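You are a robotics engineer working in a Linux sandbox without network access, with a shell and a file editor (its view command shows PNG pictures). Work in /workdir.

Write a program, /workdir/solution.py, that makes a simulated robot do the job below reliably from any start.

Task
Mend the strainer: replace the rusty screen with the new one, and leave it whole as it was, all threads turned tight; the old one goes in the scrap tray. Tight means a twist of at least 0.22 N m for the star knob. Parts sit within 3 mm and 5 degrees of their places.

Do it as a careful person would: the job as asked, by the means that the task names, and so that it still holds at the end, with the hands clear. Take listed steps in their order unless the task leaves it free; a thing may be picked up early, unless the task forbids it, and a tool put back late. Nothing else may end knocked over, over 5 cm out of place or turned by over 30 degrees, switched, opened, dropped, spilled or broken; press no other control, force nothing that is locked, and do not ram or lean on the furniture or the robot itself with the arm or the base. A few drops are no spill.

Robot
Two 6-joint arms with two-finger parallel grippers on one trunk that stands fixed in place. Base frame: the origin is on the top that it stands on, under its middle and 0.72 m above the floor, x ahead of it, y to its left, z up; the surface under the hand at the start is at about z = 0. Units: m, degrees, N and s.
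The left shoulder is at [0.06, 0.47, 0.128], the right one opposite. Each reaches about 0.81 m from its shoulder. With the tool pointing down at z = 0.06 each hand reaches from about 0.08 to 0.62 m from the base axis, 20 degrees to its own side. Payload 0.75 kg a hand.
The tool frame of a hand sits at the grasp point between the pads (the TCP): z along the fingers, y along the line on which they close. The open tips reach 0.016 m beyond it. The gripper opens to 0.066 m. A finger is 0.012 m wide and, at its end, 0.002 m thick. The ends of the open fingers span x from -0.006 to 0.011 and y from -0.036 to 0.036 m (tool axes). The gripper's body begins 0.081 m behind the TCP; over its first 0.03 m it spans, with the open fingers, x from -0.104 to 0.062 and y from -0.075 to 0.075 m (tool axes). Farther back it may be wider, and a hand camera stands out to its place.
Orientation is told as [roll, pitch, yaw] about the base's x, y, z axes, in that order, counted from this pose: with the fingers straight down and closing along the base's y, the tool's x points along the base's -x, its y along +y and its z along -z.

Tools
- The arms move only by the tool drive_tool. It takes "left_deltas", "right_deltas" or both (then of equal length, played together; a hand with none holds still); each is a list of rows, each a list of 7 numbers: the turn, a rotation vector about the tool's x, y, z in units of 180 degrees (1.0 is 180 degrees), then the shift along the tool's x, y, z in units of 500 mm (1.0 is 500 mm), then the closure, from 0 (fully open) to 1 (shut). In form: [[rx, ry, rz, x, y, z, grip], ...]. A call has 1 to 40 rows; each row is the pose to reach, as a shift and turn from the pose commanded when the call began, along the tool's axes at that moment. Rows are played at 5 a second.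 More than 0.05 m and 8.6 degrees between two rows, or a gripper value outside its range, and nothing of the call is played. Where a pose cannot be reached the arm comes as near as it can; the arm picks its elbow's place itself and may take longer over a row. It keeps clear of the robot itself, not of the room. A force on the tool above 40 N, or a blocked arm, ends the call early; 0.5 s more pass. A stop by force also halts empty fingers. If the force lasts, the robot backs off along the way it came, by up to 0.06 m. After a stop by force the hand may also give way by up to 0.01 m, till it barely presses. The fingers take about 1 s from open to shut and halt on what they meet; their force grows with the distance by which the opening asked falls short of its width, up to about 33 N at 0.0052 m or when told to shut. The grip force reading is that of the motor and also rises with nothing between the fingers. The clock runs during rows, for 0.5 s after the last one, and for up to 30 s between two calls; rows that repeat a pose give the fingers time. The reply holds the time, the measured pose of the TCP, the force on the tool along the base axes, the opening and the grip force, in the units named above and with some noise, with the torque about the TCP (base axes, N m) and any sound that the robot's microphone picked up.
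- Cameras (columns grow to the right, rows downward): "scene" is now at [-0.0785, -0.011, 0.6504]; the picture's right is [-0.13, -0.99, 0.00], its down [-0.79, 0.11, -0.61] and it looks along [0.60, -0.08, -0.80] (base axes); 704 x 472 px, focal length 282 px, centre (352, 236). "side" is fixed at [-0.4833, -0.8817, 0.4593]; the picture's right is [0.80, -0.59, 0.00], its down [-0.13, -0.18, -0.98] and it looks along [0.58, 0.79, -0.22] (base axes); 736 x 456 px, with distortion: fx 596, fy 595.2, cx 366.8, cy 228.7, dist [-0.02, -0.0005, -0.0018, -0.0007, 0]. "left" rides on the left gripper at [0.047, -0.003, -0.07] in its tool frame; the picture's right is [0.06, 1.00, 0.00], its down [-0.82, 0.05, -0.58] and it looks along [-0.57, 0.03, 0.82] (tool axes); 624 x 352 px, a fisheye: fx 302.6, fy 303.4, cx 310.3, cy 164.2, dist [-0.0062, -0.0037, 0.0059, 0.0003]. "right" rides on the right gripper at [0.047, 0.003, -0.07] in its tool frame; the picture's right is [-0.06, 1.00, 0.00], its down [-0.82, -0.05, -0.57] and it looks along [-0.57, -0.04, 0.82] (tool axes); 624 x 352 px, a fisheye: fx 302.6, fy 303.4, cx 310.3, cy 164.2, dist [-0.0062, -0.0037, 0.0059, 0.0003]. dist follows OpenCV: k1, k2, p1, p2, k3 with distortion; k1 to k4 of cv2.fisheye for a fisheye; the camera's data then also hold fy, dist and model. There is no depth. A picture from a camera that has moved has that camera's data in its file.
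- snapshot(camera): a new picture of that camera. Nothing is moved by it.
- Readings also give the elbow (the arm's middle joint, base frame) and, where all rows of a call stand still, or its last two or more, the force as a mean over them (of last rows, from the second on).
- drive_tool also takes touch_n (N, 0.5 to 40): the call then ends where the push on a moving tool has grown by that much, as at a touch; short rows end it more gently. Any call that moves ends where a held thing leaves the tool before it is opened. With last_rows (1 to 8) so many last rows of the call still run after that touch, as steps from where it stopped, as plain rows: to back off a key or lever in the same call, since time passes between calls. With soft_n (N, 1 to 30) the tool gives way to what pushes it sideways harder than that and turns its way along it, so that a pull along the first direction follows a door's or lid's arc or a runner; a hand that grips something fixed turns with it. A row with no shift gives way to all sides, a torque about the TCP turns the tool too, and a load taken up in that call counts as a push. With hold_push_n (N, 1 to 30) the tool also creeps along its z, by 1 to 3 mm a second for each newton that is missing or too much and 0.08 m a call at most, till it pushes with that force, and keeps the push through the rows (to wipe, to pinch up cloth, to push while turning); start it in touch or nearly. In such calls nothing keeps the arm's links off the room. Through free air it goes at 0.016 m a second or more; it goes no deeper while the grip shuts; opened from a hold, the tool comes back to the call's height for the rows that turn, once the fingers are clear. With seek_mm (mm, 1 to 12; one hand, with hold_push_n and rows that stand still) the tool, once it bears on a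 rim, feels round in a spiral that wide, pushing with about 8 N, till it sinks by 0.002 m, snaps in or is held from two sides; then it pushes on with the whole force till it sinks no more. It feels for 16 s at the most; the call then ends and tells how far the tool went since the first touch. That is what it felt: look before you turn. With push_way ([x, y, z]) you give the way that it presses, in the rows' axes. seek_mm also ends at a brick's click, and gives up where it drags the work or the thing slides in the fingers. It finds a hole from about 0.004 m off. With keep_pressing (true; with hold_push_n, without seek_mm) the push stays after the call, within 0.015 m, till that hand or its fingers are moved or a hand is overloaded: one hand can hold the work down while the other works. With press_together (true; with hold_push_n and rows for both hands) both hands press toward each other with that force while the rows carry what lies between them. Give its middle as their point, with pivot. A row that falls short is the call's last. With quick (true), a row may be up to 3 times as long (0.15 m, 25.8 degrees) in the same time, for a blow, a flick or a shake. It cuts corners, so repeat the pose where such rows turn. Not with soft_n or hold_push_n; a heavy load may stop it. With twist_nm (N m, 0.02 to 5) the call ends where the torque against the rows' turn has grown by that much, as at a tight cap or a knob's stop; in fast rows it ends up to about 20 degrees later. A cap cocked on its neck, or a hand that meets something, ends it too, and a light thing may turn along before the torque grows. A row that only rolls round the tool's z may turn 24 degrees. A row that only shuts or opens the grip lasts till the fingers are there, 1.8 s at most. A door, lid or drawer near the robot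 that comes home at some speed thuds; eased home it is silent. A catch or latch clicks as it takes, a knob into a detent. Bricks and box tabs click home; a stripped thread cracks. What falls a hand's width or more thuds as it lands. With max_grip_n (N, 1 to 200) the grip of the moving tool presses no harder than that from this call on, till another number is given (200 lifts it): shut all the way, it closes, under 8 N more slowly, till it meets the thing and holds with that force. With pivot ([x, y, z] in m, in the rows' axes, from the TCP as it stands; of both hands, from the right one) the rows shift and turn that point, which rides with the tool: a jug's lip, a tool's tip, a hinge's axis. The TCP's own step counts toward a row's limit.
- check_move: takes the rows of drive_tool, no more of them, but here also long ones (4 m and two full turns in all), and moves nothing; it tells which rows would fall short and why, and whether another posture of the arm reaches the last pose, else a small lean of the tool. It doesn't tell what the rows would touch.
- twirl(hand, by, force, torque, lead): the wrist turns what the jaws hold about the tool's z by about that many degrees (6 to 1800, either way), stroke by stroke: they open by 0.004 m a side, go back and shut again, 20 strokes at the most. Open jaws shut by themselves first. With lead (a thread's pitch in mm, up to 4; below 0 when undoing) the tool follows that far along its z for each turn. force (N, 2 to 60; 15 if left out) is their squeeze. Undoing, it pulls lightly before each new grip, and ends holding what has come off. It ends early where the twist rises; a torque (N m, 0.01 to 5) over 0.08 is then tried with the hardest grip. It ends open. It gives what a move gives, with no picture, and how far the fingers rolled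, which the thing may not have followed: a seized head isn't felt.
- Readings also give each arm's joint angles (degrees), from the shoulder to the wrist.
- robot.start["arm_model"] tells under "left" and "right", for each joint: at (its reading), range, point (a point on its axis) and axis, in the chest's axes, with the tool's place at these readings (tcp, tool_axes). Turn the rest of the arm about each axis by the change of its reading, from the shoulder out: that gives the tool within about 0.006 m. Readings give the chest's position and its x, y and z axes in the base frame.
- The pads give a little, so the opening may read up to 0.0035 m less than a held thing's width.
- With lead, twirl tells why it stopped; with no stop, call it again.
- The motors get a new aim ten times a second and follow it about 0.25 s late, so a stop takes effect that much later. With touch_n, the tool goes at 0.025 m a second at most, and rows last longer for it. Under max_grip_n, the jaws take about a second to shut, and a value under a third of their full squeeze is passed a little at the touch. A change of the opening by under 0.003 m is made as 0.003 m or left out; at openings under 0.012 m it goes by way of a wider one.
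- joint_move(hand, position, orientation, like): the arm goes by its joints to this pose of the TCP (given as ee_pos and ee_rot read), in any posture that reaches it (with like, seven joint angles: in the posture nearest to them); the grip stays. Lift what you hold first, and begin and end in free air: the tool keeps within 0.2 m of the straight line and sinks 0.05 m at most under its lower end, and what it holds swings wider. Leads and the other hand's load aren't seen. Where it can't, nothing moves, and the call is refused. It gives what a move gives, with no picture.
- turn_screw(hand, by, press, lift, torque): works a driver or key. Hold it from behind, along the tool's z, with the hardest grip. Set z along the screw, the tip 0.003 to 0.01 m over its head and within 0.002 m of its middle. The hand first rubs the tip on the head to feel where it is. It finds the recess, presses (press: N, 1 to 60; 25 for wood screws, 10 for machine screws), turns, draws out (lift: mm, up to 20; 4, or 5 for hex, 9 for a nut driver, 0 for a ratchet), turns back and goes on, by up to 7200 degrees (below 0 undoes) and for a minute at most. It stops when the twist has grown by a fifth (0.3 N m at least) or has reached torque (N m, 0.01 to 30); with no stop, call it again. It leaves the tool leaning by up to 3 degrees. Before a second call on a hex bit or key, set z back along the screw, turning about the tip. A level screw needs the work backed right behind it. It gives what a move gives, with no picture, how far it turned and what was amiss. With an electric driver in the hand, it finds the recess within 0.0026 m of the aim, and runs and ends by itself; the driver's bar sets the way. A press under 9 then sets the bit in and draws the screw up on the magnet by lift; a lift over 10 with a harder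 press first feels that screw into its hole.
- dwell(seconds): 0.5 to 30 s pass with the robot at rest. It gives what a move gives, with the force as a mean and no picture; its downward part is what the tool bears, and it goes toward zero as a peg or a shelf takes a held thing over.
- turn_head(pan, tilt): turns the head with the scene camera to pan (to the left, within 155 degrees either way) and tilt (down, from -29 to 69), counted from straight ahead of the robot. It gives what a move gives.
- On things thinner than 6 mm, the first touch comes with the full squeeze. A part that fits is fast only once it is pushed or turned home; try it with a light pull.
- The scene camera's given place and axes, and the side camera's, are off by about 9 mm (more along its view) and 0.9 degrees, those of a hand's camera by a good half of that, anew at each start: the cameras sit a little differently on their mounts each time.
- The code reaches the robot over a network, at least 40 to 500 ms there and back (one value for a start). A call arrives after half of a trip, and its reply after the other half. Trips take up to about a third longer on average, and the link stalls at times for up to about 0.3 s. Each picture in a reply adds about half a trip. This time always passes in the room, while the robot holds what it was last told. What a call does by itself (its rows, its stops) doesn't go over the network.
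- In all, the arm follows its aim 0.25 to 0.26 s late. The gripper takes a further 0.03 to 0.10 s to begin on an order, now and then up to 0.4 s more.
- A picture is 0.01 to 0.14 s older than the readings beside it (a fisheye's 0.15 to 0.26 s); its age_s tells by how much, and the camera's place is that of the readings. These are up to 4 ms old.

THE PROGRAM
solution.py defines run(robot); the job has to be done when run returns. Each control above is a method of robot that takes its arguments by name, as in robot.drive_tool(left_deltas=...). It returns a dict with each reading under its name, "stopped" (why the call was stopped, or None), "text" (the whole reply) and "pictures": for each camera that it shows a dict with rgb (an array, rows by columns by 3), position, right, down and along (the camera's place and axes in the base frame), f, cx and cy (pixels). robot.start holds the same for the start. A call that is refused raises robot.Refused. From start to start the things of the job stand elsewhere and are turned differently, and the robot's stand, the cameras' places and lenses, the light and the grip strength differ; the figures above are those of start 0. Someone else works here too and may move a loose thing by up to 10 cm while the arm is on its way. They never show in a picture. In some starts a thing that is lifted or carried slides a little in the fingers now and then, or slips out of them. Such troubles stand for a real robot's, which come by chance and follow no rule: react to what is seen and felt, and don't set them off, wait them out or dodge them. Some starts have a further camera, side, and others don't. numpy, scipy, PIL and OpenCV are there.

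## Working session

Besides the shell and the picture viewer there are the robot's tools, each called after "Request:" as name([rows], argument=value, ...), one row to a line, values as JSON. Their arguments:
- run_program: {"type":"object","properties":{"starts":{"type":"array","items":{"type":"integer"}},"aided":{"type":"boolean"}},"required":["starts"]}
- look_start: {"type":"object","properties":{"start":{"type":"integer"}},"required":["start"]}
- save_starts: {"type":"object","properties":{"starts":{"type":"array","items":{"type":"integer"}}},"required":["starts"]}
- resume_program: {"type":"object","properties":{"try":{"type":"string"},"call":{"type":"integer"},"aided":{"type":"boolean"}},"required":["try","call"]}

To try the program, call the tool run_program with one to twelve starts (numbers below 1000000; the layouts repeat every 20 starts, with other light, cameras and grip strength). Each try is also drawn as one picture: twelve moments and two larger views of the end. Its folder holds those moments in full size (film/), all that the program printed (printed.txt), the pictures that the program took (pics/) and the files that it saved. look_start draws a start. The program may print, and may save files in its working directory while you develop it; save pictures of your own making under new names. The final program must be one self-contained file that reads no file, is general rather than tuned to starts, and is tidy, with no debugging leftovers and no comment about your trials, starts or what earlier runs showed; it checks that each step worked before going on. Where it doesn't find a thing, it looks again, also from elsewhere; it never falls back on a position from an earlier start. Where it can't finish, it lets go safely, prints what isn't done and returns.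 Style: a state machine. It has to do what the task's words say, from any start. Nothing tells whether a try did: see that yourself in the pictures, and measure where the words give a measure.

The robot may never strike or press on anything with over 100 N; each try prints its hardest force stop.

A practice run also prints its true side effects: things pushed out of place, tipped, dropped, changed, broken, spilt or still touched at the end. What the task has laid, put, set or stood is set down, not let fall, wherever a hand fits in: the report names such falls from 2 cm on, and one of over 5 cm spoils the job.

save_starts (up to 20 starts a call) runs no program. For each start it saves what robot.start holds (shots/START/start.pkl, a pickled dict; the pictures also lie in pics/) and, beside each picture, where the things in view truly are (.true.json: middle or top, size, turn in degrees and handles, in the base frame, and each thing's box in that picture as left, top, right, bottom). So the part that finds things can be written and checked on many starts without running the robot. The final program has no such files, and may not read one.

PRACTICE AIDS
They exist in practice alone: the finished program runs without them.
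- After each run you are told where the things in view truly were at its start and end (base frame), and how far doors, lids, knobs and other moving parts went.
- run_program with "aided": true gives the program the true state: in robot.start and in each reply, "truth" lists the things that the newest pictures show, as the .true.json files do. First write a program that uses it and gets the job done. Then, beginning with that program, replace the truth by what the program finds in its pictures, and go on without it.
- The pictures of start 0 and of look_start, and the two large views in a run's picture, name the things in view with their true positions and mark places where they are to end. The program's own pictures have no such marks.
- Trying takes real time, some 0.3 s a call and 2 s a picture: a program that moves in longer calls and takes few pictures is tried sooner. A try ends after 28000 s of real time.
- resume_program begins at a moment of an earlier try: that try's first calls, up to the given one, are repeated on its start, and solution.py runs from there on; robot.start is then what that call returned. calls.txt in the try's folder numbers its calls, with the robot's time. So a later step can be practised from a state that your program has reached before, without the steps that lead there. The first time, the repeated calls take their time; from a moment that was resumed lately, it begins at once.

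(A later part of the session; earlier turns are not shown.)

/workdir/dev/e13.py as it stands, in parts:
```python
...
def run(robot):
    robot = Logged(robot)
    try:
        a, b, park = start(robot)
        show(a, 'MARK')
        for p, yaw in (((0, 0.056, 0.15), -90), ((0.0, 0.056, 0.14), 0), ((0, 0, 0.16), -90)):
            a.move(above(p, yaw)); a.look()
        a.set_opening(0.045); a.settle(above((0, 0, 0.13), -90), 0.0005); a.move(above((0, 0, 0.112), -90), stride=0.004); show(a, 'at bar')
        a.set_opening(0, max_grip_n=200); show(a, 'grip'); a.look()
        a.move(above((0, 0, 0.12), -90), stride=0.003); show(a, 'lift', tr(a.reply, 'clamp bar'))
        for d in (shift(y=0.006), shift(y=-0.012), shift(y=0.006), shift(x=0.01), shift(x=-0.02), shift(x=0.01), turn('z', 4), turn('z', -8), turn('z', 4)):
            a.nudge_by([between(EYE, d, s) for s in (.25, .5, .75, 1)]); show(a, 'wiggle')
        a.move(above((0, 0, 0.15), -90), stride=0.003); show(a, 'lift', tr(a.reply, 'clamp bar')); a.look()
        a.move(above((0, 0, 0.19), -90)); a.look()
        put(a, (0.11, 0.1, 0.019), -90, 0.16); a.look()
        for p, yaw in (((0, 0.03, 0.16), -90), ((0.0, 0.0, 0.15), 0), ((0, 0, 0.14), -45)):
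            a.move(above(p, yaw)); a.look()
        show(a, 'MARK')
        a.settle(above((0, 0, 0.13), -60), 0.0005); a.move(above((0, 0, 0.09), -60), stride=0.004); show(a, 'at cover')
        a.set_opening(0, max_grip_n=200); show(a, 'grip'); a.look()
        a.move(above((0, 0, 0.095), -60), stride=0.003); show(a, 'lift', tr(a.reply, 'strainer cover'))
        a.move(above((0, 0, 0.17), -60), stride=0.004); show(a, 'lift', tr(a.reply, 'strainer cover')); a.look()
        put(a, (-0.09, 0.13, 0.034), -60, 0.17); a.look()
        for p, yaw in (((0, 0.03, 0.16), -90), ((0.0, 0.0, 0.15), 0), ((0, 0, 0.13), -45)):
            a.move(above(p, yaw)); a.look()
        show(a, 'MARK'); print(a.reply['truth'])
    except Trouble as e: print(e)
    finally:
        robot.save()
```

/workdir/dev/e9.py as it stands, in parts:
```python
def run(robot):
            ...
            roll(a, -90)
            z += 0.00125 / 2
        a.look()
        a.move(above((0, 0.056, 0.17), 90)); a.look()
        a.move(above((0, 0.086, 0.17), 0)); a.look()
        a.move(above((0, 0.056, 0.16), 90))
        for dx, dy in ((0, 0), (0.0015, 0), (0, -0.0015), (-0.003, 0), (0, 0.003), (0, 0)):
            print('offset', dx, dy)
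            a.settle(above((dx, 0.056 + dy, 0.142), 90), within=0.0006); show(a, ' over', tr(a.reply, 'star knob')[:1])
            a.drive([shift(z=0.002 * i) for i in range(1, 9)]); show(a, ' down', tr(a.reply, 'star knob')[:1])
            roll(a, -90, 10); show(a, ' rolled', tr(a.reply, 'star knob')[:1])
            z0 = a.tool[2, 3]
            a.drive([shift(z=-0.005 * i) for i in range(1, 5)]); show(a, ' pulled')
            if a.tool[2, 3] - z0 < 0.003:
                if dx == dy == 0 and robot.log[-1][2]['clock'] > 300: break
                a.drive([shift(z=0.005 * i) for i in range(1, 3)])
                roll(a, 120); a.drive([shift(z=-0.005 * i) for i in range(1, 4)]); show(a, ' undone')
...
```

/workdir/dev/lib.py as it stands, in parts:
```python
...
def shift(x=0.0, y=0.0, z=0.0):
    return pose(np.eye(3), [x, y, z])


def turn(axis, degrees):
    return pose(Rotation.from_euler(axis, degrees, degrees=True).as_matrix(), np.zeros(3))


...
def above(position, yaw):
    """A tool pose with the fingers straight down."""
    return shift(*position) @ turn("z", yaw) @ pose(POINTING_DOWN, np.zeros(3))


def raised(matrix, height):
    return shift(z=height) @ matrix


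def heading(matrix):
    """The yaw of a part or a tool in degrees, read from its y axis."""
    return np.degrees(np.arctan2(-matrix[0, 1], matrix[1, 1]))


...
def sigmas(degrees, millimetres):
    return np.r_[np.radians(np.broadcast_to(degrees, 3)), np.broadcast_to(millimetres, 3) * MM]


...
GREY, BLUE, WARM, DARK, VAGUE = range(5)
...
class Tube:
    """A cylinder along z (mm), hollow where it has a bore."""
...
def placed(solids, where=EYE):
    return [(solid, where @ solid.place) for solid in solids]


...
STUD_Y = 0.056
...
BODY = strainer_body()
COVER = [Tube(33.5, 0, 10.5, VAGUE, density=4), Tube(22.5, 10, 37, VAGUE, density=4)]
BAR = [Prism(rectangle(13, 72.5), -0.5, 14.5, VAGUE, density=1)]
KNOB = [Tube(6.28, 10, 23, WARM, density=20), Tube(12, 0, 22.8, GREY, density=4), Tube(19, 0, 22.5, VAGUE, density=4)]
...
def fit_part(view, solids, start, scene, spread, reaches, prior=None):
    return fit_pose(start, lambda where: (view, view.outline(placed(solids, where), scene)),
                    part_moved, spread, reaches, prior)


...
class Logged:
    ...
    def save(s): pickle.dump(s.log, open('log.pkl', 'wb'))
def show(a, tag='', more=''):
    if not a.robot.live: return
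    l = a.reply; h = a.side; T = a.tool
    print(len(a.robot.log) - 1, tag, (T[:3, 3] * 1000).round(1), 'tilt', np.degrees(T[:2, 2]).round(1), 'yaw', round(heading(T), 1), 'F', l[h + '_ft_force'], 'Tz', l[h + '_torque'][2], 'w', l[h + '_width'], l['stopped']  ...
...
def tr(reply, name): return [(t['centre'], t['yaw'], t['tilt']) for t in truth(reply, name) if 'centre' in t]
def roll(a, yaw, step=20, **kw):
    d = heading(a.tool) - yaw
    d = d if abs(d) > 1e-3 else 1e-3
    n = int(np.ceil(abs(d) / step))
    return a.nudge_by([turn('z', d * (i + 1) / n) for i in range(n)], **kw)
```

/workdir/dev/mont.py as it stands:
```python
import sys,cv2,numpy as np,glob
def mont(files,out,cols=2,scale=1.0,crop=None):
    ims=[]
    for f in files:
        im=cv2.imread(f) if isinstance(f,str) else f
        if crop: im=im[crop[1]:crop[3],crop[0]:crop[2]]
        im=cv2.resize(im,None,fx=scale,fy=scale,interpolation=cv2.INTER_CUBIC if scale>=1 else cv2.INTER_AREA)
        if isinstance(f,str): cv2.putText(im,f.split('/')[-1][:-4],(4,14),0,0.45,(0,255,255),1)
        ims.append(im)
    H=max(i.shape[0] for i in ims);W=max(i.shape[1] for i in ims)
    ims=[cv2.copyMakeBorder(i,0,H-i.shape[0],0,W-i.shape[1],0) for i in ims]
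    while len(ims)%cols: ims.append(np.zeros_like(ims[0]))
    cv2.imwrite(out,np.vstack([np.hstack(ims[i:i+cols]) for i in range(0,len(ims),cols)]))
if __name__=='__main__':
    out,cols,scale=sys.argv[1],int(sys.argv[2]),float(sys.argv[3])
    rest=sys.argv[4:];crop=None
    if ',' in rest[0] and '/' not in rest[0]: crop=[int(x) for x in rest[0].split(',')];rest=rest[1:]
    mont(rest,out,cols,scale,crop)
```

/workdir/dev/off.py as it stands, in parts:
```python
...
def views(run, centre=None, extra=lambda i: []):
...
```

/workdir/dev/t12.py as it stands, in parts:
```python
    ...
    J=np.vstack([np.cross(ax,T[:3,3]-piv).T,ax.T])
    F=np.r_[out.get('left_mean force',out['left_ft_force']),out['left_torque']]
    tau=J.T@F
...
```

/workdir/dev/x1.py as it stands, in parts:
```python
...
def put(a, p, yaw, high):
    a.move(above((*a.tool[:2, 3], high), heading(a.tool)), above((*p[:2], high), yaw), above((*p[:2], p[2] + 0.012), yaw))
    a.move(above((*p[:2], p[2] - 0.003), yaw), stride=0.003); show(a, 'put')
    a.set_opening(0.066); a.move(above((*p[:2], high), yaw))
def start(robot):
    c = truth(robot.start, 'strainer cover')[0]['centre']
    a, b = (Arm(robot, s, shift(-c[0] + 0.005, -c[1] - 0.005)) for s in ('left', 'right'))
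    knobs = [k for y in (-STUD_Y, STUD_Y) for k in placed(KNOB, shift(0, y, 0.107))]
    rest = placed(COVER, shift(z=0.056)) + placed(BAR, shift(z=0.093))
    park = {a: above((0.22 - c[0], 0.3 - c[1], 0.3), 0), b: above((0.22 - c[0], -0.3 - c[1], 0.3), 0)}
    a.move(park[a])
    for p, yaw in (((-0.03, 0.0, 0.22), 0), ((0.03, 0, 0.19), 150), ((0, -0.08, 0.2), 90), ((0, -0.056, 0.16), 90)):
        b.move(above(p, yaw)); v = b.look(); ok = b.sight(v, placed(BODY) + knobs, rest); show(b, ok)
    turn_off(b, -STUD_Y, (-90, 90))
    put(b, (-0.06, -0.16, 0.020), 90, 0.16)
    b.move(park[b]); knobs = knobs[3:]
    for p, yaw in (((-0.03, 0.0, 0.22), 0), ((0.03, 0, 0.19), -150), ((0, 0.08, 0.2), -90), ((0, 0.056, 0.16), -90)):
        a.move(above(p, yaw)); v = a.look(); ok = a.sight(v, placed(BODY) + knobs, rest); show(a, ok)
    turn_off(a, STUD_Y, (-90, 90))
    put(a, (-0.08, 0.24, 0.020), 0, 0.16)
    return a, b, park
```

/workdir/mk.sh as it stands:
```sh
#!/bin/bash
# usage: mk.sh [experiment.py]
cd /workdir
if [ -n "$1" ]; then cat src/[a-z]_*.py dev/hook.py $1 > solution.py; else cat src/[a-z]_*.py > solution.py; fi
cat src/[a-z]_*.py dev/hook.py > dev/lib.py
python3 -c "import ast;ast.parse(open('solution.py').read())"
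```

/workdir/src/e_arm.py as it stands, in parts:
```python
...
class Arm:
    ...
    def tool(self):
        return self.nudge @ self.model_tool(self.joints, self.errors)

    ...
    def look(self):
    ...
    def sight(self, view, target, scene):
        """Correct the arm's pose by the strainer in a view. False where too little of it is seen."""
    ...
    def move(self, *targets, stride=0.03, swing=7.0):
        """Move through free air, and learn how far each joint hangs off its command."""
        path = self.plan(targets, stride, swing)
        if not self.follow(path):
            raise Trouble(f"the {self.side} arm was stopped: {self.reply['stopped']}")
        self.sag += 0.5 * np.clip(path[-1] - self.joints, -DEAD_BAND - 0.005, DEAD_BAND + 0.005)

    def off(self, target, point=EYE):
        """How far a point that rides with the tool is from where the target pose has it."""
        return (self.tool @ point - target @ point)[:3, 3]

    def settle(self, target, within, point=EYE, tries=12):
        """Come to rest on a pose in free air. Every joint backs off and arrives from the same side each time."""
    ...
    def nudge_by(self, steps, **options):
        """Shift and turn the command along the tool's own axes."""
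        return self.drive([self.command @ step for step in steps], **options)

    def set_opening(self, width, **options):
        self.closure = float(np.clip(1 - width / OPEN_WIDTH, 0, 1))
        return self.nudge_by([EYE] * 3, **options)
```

View /workdir/view/m1.png

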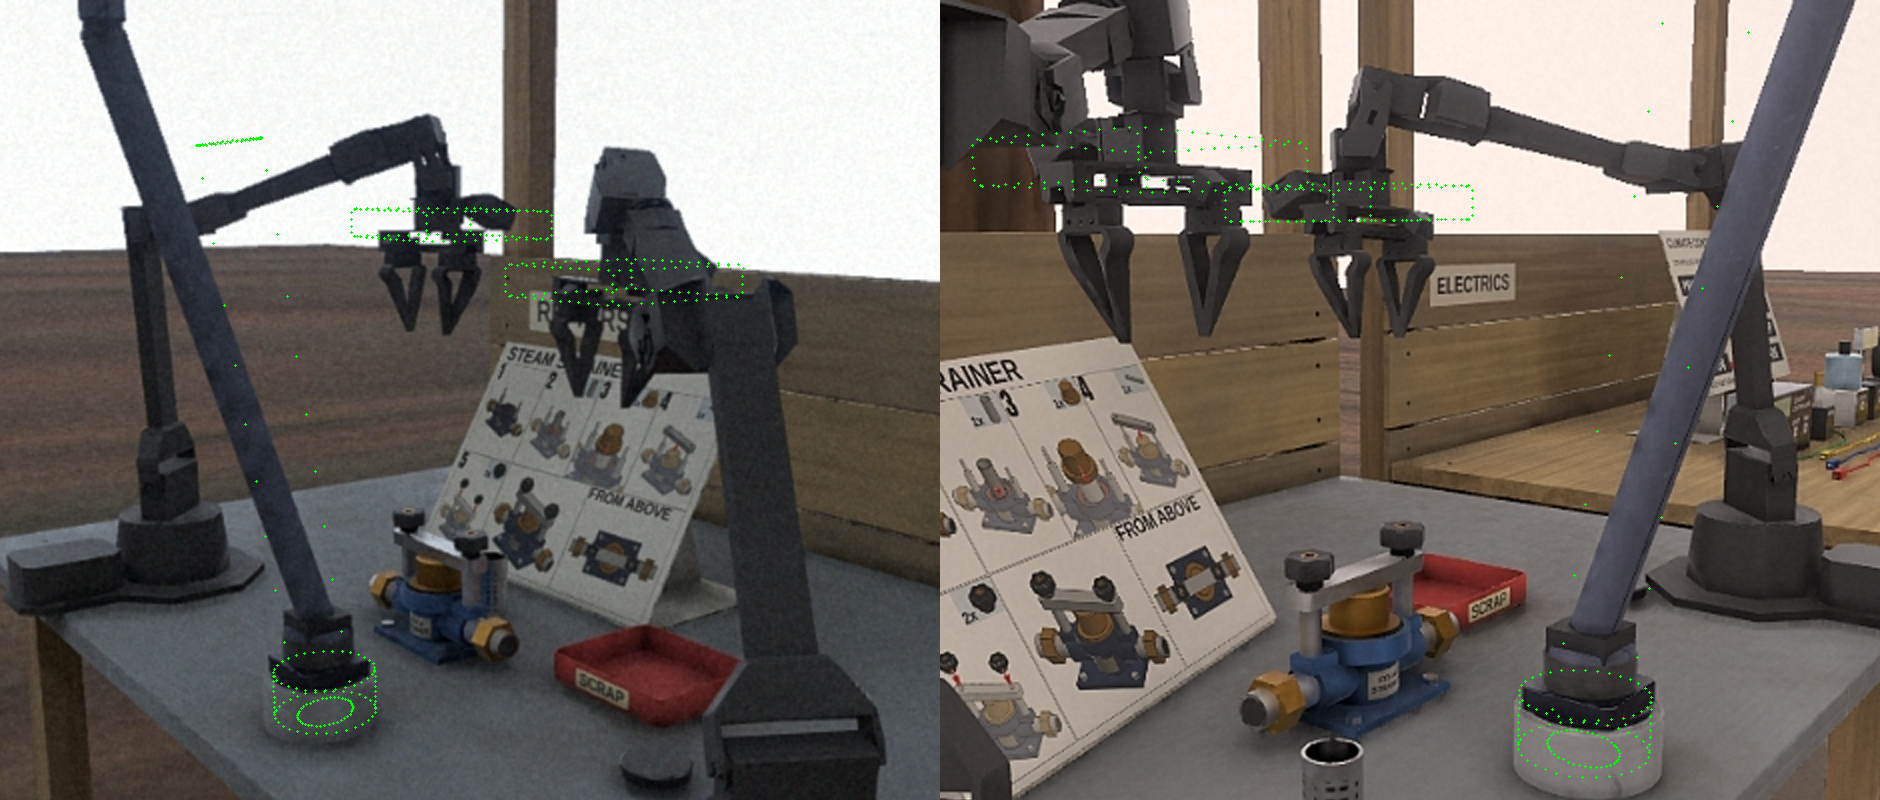

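```bash
cd /workdir
cat dev/x1.py > dev/e14.py; sed -e '/except Trouble/,$d' -e "s/Logged(robot)/Logged(robot, '014_start8', 264)/" dev/e13.py | sed -n '/^def run/,$p' | sed "s/; print(a.reply\['truth'\])//" >> dev/e14.py; cat >> dev/e14.py <<'EOF'
        c = np.array([0.2, 0, 0])
        def where(name, k=0):
            return np.array(tr(a.robot.log[-1][2], name)[k][0]) - c
        def grab(h, p, yaw, w, high):
            h.move(above((*p[:2], high), yaw)); h.set_opening(w)
            h.move(above((*p[:2], p[2] + 0.04), yaw)); h.look()
            h.settle(above((*p[:2], p[2] + 0.03), yaw), 0.0006); h.move(above(p, yaw), stride=0.005)
            h.set_opening(0, max_grip_n=200); show(h, 'grip'); v = h.look(); T = h.tool
            h.move(above((*p[:2], high), yaw), stride=0.008); h.look()
            return T, v
        def seat(h, T, hover, name, k=0):
            h.move(raised(T, hover + 0.03)); h.look(); n = h.settle(raised(T, hover), 0.0003); show(h, f'hover {n}')
            h.move(raised(T, -0.003), stride=0.002); show(h, 'down', (h.off(T) * 1000, tr(h.reply, name)[k]))
            h.look()
        a.move(raised(a.tool, 0.08), park[a])
        b.move(above((0, -0.05, 0.2), 90)); b.sight(b.look(), placed(BODY), [])
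        grab(b, (0, 0, 0.082), 90, 0.055, 0.2)
        put(b, (0.09, -0.225, 0.070), 90, 0.2); b.look(); b.move(park[b])
        a.move(above((0.032, 0.284, 0.2), -90)); a.look()
        T, _ = grab(a, (0.032, 0.284, 0.066), -90, 0.055, 0.2)
        a.move(above((0.0, 0.03, 0.21), -90)); a.sight(a.look(), placed(BODY), placed([Tube(18, 0, 67, VAGUE)], a.tool @ shift(z=0.066) @ turn('x', 180)))
        seat(a, shift(-0.032, -0.284, 0.016) @ T, 0.045, 'new screen')
        a.set_opening(0.055); a.move(above((0, 0, 0.17), -90)); a.look()
        p = np.array([-0.088, 0.129, 0.034])
        T, _ = grab(a, p, -90, 0.066, 0.175)
        a.move(above((0, 0, 0.175), -90))
        seat(a, shift(-p[0], -p[1], 0.056) @ T, 0.032, 'strainer cover')
        a.set_opening(0.066); a.move(above((0, 0, 0.17), -90)); a.look()
        p = np.array([0.1106, 0.0985, 0.019])
        a.move(above((p[0], p[1] + 0.03, 0.12), -90)); a.look()
        T, _ = grab(a, p, -90, 0.045, 0.16)
        a.move(above((0.04, 0, 0.16), -90)); a.look()
        seat(a, shift(-p[0], -p[1], 0.093) @ T, 0.031, 'clamp bar')
        a.set_opening(0.045); a.move(above((0, 0, 0.17), -90)); a.look(); show(a, 'MARK')
        p = np.array([-0.078, 0.238, 0.019])
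        T, v = grab(a, p, 0, 0.05, 0.16)
        f = fit_part(v, KNOB, shift(*p[:2]), [], sigmas([0.3, 0.3, 1], [3, 3, 0.5]), (12, 8, 4, 2, 2)); held = inv(T) @ f.where
        print(f.share, f.agreeing, f.where[:3, 3] * 1000, held[:3, 3] * 1000)
        a.move(above((0, 0.056, 0.17), 90)); a.sight(a.look(), placed(BODY), placed(COVER, shift(z=0.056)) + placed(BAR, shift(z=0.093)) + placed(KNOB, a.tool @ held))
        T = shift(0, STUD_Y, 0.1145) @ turn('z', 90) @ inv(held)
        seat(a, T, 0.009, 'star knob')
        roll(a, -90, 10); show(a, 'rolled'); z = a.tool[2, 3]
        a.nudge_by([shift(z=-0.008), shift(z=-0.014)]); show(a, 'pulled')
        if a.tool[2, 3] - z > 0.003: return
        a.nudge_by([shift(z=0.01)])
        for i in range(20):
            a.set_opening(0.048); roll(a, 90); T = above((0, 0.056, z), 90)
            for k in range(3):
                if norm(a.off(T) * [1, 1, 0.5]) > 0.0012: a.move(T)
            a.set_opening(0, max_grip_n=200)
            roll(a, -90, 12); show(a, 'tighten') if i > 8 else 0
            z -= 0.00125 / 2
            if a.reply['stopped'] or abs(a.reply['left_torque'][2]) > 0.2 or heading(a.tool) > -87: break
        for i in range(20):
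            a.nudge_by([turn('z', 2)] * 3); show(a, 'more', (round(heading(a.command) - heading(a.read_pose), 1), tr(a.reply, 'star knob')[0][1]))
    except Trouble as e: print(e)
    finally:
        robot.save()
EOF
sed -i 's/roll(a, -90, 12); show/roll(a, -90, 12, twist_nm=0.15); show/' dev/e14.py
./mk.sh dev/e14.py
```

```text
(no output)
```

Request:
resume_program(try="014_start8", call=264, aided=true)

```text
start 8: the program ran to its end; ended at 832 s after 200 calls; force stops 0; side effects: st knob0 is still touched; picture: runs/015_start8/film.png
truly, at the start (base frame, m): new screen middle [0.232, 0.284, 0.034], turned 98.0 degrees; strainer cover middle [0.2, 0.0, 0.075], turned -90.0 degrees; clamp bar middle [0.2, 0.0, 0.1], turned -90.0 degrees; star knob middle [0.2, 0.056, 0.118], turned -90.0 degrees; star knob middle [0.2, -0.056, 0.118], turned -90.0 degrees; scrap tray top [0.29, -0.225, 0.004], turned -90.0 degrees; scrap tray middle [0.29, -0.225, 0.015], turned -90.0 degrees; leaflet middle [0.494, 0.037, 0.133], turned -93.0 degrees; burner cap middle [0.16, -0.36, 0.009], turned -102.0 degrees
truly, at the end (base frame, m): new screen middle [0.201, -0.001, 0.05], turned 98.0 degrees; strainer cover middle [0.199, 0.0, 0.075], turned -91.0 degrees; clamp bar middle [0.199, 0.0, 0.1], turned -90.0 degrees; star knob middle [0.2, 0.056, 0.118], turned 62.0 degrees; star knob middle [0.141, -0.158, 0.012], turned 88.0 degrees; rusty screen middle [0.289, -0.223, 0.038], turned -90.0 degrees; scrap tray top [0.29, -0.225, 0.004], turned -90.0 degrees; leaflet middle [0.494, 0.037, 0.133], turned -93.0 degrees; burner cap middle [0.16, -0.36, 0.009], turned -102.0 degrees; scrap tray middle [0.29, -0.225, 0.015], turned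 -90.0 degrees
312   
444 tighten [  0.3  55.7 126.8] tilt [-0.   0.2] yaw -88.8 F [-1.0, 2.2, 1.7] Tz 0.26 w 0.0312   
445 more [  0.3  55.7 126.9] tilt [0.1 0.3] yaw -91.0 F [-1.4, 4.1, 0.1] Tz 0.19 w 0.0312   (np.float64(-1.0), 92.0)
446 more [  0.3  55.7 126.9] tilt [0.  0.2] yaw -93.0 F [-2.9, 4.8, -0.5] Tz 0.2 w 0.0312   (np.float64(-1.0), 90.0)
447 more [  0.3  55.7 126.9] tilt [-0.   0.3] yaw -94.7 F [-2.4, 3.4, 1.1] Tz 0.24 w 0.0312   (np.float64(-1.3), 88.0)
448 more [  0.3  55.7 126.8] tilt [-0.1  0.3] yaw -96.9 F [0.9, -2.7, 7.5] Tz 0.26 w 0.0312   (np.float64(-1.1), 86.0)
449 more [  0.3  55.7 126.9] tilt [-0.   0.3] yaw -98.6 F [-2.8, 4.6, -0.2] Tz 0.35 w 0.0312   (np.float64(-1.4), 84.0)
450 more [  0.3  55.7 126.8] tilt [-0.1  0.3] yaw -100.5 F [0.0, -1.9, 4.9] Tz 0.37 w 0.0312   (np.float64(-1.5), 82.0)
451 more [  0.2  55.7 126.8] tilt [-0.   0.3] yaw -102.2 F [-1.0, 2.4, 0.9] Tz 0.46 w 0.0312   (np.float64(-1.8), 80.0)
452 more [  0.2  55.8 126.8] tilt [-0.1  0.2] yaw -104.1 F [0.0, -1.1, 4.7] Tz 0.44 w 0.0312   (np.float64(-1.9), 78.0)
453 more [  0.2  55.8 126.8] tilt [-0.1  0.3] yaw -105.6 F [-1.6, 2.4, 1.7] Tz 0.52 w 0.0312   (np.float64(-2.4), 77.0)
454 more [  0.2  55.8 126.8] tilt [-0.3  0.3] yaw -107.8 F [-1.0, 2.1, 2.5] Tz 0.54 w 0.0312   (np.float64(-2.2), 75.0)
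455 more [  0.2  55.8 126.8] tilt [-0.2  0.2] yaw -109.3 F [-2.1, 3.8, -0.5] Tz 0.63 w 0.0312   (np.float64(-2.7), 73.0)
456 more [  0.2  55.8 126.8] tilt [-0.2  0.2] yaw -111.2 F [0.5, -4.8, 7.6] Tz 0.68 w 0.0312   (np.float64(-2.8), 72.0)
457 more [  0.2  55.8 126.8] tilt [-0.3  0.2] yaw -112.9 F [0.0, -3.4, 7.9] Tz 0.73 w 0.0314   (np.float64(-3.1), 70.0)
458 more [  0.2  55.8 126.8] tilt [-0.3  0.3] yaw -114.4 F [-1.0, 0.7, 3.3] Tz 0.88 w 0.0314   (np.float64(-3.6), 69.0)
459 more [  0.2  55.9 126.8] tilt [-0.2  0.3] yaw -116.2 F [0.4, -6.1, 11.6] Tz 0.81 w 0.0314   (np.float64(-3.8), 67.0)
460 more [  0.1  55.8 126.8] tilt [-0.3  0.2] yaw -118.5 F [0.3, -4.2, 9.4] Tz 0.85 w 0.0316   (np.float64(-3.5), 66.0)
461 more [  0.2  56.  126.8] tilt [-0.2  0.3] yaw -120.1 F [-4.3, 7.5, -0.1] Tz 0.83 w 0.0318   (np.float64(-3.9), 65.0)
462 more [  0.3  56.1 126.7] tilt [-0.2  0.3] yaw -122.1 F [-0.2, -0.9, 8.1] Tz 0.93 w 0.032   (np.float64(-3.9), 64.0)
463 more [  0.2  56.3 126.8] tilt [-0.2  0.3] yaw -124.2 F [0.0, -1.6, 7.3] Tz 0.89 w 0.0322   (np.float64(-3.9), 63.0)
464 more [  0.3  56.6 126.8] tilt [-0.2  0.4] yaw -126.3 F [-1.1, 0.8, 4.6] Tz 0.89 w 0.0324   (np.float64(-3.8), 62.0)
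```

```bash
cd /workdir; head -24 runs/015_start8/printed.txt | cut -c1-190; python3 dev/mont.py view/m1.png 4 0.75 $(ls runs/015_start8/pics/*[tt].png | grep -v "/000" | head -28)
```

```text
264 MARK [  0.6  -1.9 129.6] tilt [ 0.  -0.1] yaw -45.2 F [-1.5, 3.0, 1.2] Tz -0.01 w 0.066   
274 grip [-0.5  0.4 79. ] tilt [-0.1 -0.2] yaw 89.8 F [-0.2, 1.6, 7.1] Tz 0.01 w 0.0344   
279 put [  89.6 -223.2   67.7] tilt [-0.2  0.5] yaw 89.9 F [1.6, 0.8, 3.9] Tz 0.04 w 0.0344   
292 grip [ 32.1 283.7  65.8] tilt [-0.1  0.1] yaw -89.9 F [0.3, 0.1, 6.3] Tz -0.02 w 0.034   
305 hover 5 [  0.   -0.8 127.7] tilt [0.  0.2] yaw -89.7 F [0.6, -1.4, 3.5] Tz 0.01 w 0.034   
306 down [ 0.9 -1.4 81.2] tilt [-0.   0.1] yaw -89.9 F [0.0, 0.6, 7.2] Tz 0.02 w 0.034   (array([ 0.87, -0.58, -0.92]), ([0.201, -0.001, 0.05], 98.0, 0))
318 grip [-87.9 128.9  34.1] tilt [-0.1  0.4] yaw -89.9 F [-0.5, -3.7, 10.1] Tz 0.04 w 0.0466   
328 hover 3 [  0.2  -1.  122.9] tilt [-0.2  0.1] yaw -89.8 F [0.0, -1.6, 1.3] Tz 0.04 w 0.0466   
329 down [-0.6 -0.8 90. ] tilt [0.  0.2] yaw -90.2 F [0.3, -1.3, 4.1] Tz 0.02 w 0.0466   (array([-0.85, -0.09, -0.12]), ([0.199, 0.0, 0.075], -91.0, 0))
345 grip [110.   99.9  17.6] tilt [-0.2  0.3] yaw -89.9 F [-1.3, 0.8, 6.7] Tz 0.02 w 0.0246   
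362 hover 9 [ -0.7   0.6 142.1] tilt [-0.3  0.1] yaw -90.1 F [-1.1, -0.1, 0.4] Tz -0.01 w 0.0246   
363 down [ -0.3   0.7 111. ] tilt [-0.1  0.3] yaw -89.8 F [2.1, -4.0, 9.3] Tz -0.01 w 0.0246   (array([0.36, 0.13, 0.41]), ([0.2, 0.0, 0.1], -90.0, 0))
367 MARK [ -0.2   0.5 172.4] tilt [ 0.1 -0.2] yaw -90.4 F [0.1, -1.1, -5.2] Tz -0.02 w 0.0446   
375 grip [-76.8 238.8  19.3] tilt [0.1 0. ] yaw 0.1 F [0.3, 0.1, 6.5] Tz 0.0 w 0.0308   
1.0 13 [-79.32 238.87  -0.32] [ 2.83  0.08 19.42]
385 hover 2 [ -0.2  59.  143.8] tilt [0.  0.2] yaw 90.3 F [0.5, -0.1, 3.1] Tz 0.05 w 0.0308   
386 down [  0.4  58.2 137.3] tilt [ 0.3 -0.4] yaw 90.3 F [2.0, -7.1, 18.0] Tz 0.01 w 0.0308   (array([ 0.33, -0.58,  3.37]), ([0.2, 0.056, 0.126], 90.0, 0))
388 rolled [  0.5  54.4 135.9] tilt [ 0.2 -1.5] yaw -89.4 F [3.5, -11.6, 9.6] Tz 0.03 w 0.0308   
389 pulled [  0.5  54.2 135.9] tilt [-0.2 -0.5] yaw -89.8 F [0.2, -5.4, -13.7] Tz 0.04 w 0.0308   
440 tighten [  0.1  56.1 128.7] tilt [0.  0.1] yaw -89.2 F [0.1, -0.4, 5.7] Tz 0.05 w 0.0312   
444 tighten [  0.3  55.7 126.8] tilt [-0.   0.2] yaw -88.8 F [-1.0, 2.2, 1.7] Tz 0.26 w 0.0312   
445 more [  0.3  55.7 126.9] tilt [0.1 0.3] yaw -91.0 F [-1.4, 4.1, 0.1] Tz 0.19 w 0.0312   (np.float64(-1.0), 92.0)
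446 more [  0.3  55.7 126.9] tilt [0.  0.2] yaw -93.0 F [-2.9, 4.8, -0.5] Tz 0.2 w 0.0312   (np.float64(-1.0), 90.0)
447 more [  0.3  55.7 126.9] tilt [-0.   0.3] yaw -94.7 F [-2.4, 3.4, 1.1] Tz 0.24 w 0.0312   (np.float64(-1.3), 88.0)
```

View /workdir/view/m1.png

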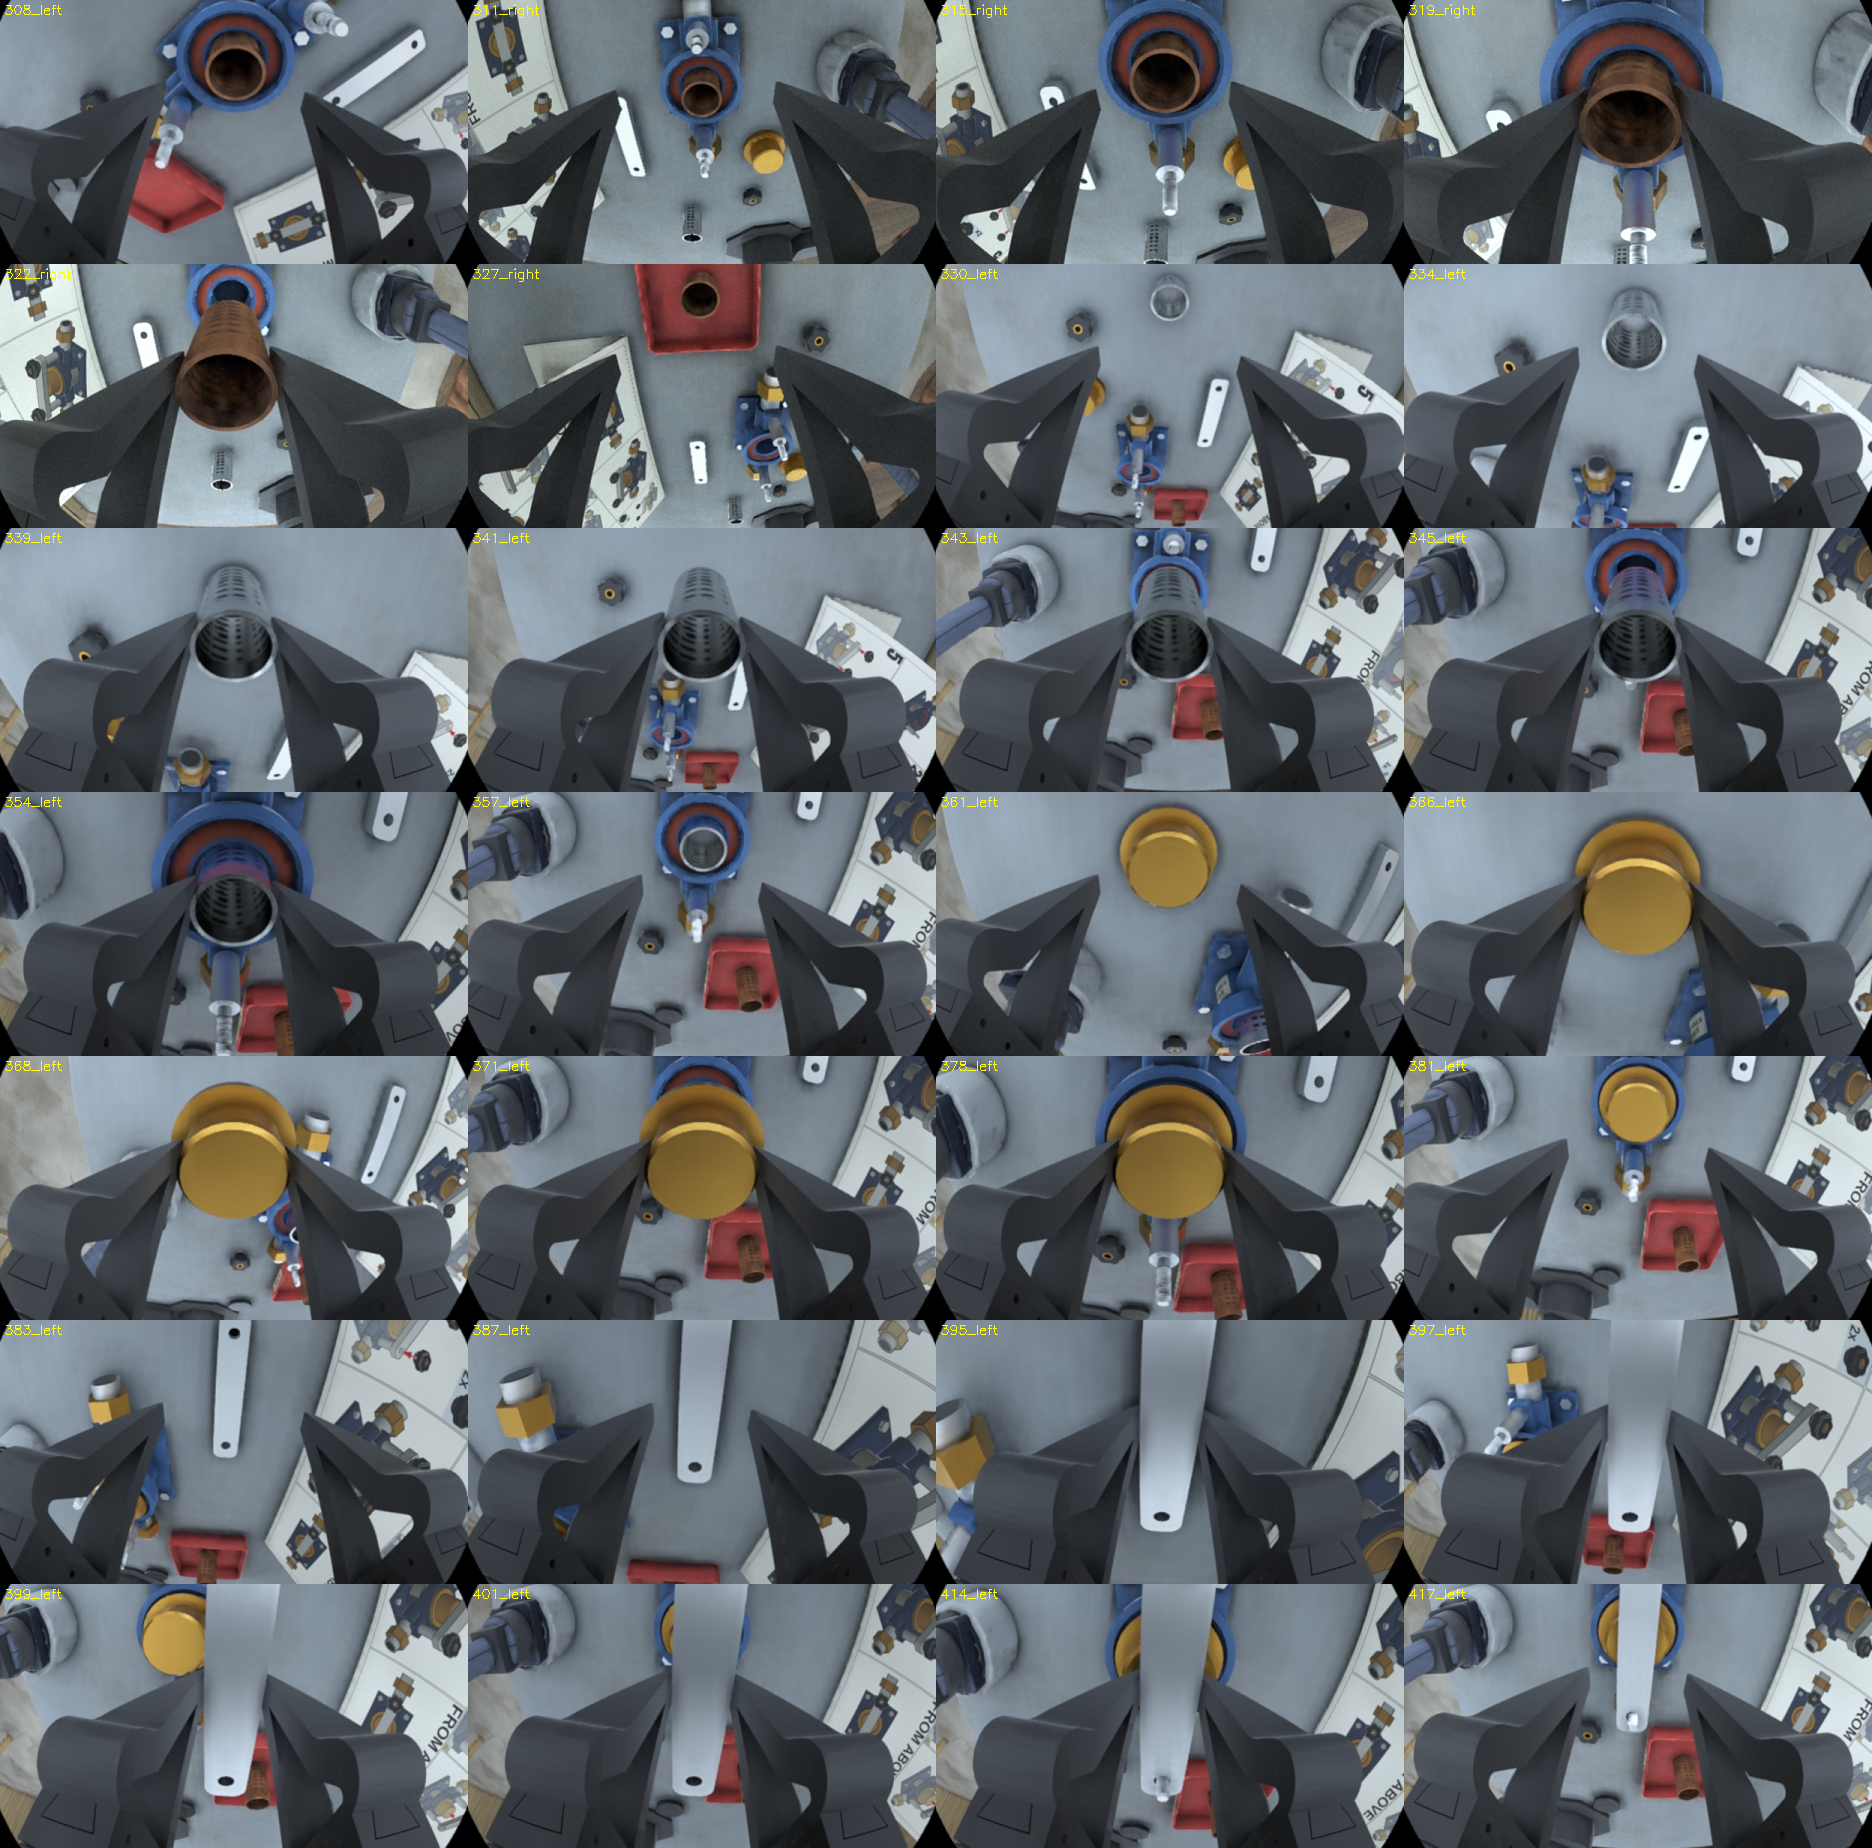

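```bash
cd /workdir
cat > dev/t18.py <<'EOF'
from off import *
def extra(i):
    e=[]
    if i<254 or i>329: e+=placed(COVER,shift(z=.056))
    if i<235 or i>363: e+=placed(BAR,shift(z=.093))
    return e
V=views('015_start8',extra=extra)
for i,v in V.items():
    if i>205: print(i,v.ok,(v.tool[:3,3]*1000).round(),round(heading(v.tool)),v.width,end=' | ')
pickle.dump(V,open('/workdir/dev/V15.pkl','wb'))
EOF
python3 dev/t18.py
```

```text
209 True [ -2.  55. 146.] -90 0.066 | 211 True [  2.  56. 139.] 0 0.066 | 213 True [ -2.  -2. 157.] -90 0.066 | 221 True [ -0.  -1. 113.] -90 0.0246 | 233 True [ -0.  -0. 147.] -90 0.0246 | 235 False [ -1.  -1. 186.] -90 0.0246 | 240 True [110.  98. 164.] -90 0.0658 | 242 True [ -1.  31. 158.] -90 0.0658 | 244 True [  0.  -1. 148.] 0 0.0658 | 246 True [  1.  -2. 140.] -45 0.0658 | 250 False [ 1.  1. 89.] -60 0.046 | 253 False [  0.  -1. 161.] -60 0.046 | 258 True [-91. 131. 171.] -60 0.066 | 260 True [  0.  29. 158.] -90 0.066 | 262 True [  1.  -1. 149.] 0 0.066 | 264 True [  0.  -2. 129.] -45 0.066 | 267 True [  0. -49. 191.] 90 0.066 | 271 True [ -0.  -0. 120.] 90 0.055 | 275 True [-0.  1. 79.] 90 0.0344 | 277 False [  1.  -0. 197.] 90 0.0344 | 282 True [  89. -223.  203.] 90 0.066 | 285 True [ 34. 283. 198.] -90 0.066 | 289 True [ 35. 283. 106.] -90 0.0548 | 293 True [ 33. 284.  66.] -90 0.034 | 295 True [ 32. 285. 200.] -90 0.034 | 297 False [ -2.  28. 202.] -90 0.034 | 299 False [  1.  -2. 155.] -90 0.034 | 307 True [ 1. -2. 82.] -90 0.034 | 310 True [ -1.  -0. 169.] -89 0.0552 | 314 True [-87. 128.  73.] -90 0.066 | 319 True [-88. 129.  35.] -90 0.0466 | 321 False [-90. 130. 173.] -90 0.0466 | 324 False [  1.  -2. 153.] -90 0.0466 | 330 True [-1. -2. 91.] -90 0.0466 | 333 True [ -1.   0. 174.] -90 0.0656 | 335 True [112. 127. 127.]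 -90 0.0656 | 339 False [111.  97.  59.] -90 0.0446 | 346 False [110.  99.  19.] -90 0.0246 | 348 True [110. 100. 156.] -90 0.0246 | 350 False [ 40.  -2. 158.] -90 0.0246 | 352 False [  0.  -2. 167.] -90 0.0246 | 364 True [ -0.  -0. 112.] -90 0.0246 | 367 True [ -0.   0. 173.] -90 0.0446 | 371 False [-77. 238.  62.] 0 0.0496 | 376 False [-76. 239.  20.] 0 0.0308 | 378 True [-80. 239. 162.] 0 0.0308 | 380 True [ -0.  55. 165.] 90 0.0308 | 382 True [  0.  58. 172.] 90 0.0308 | 387 True [ -0.  58. 137.] 90 0.0308 | 
```

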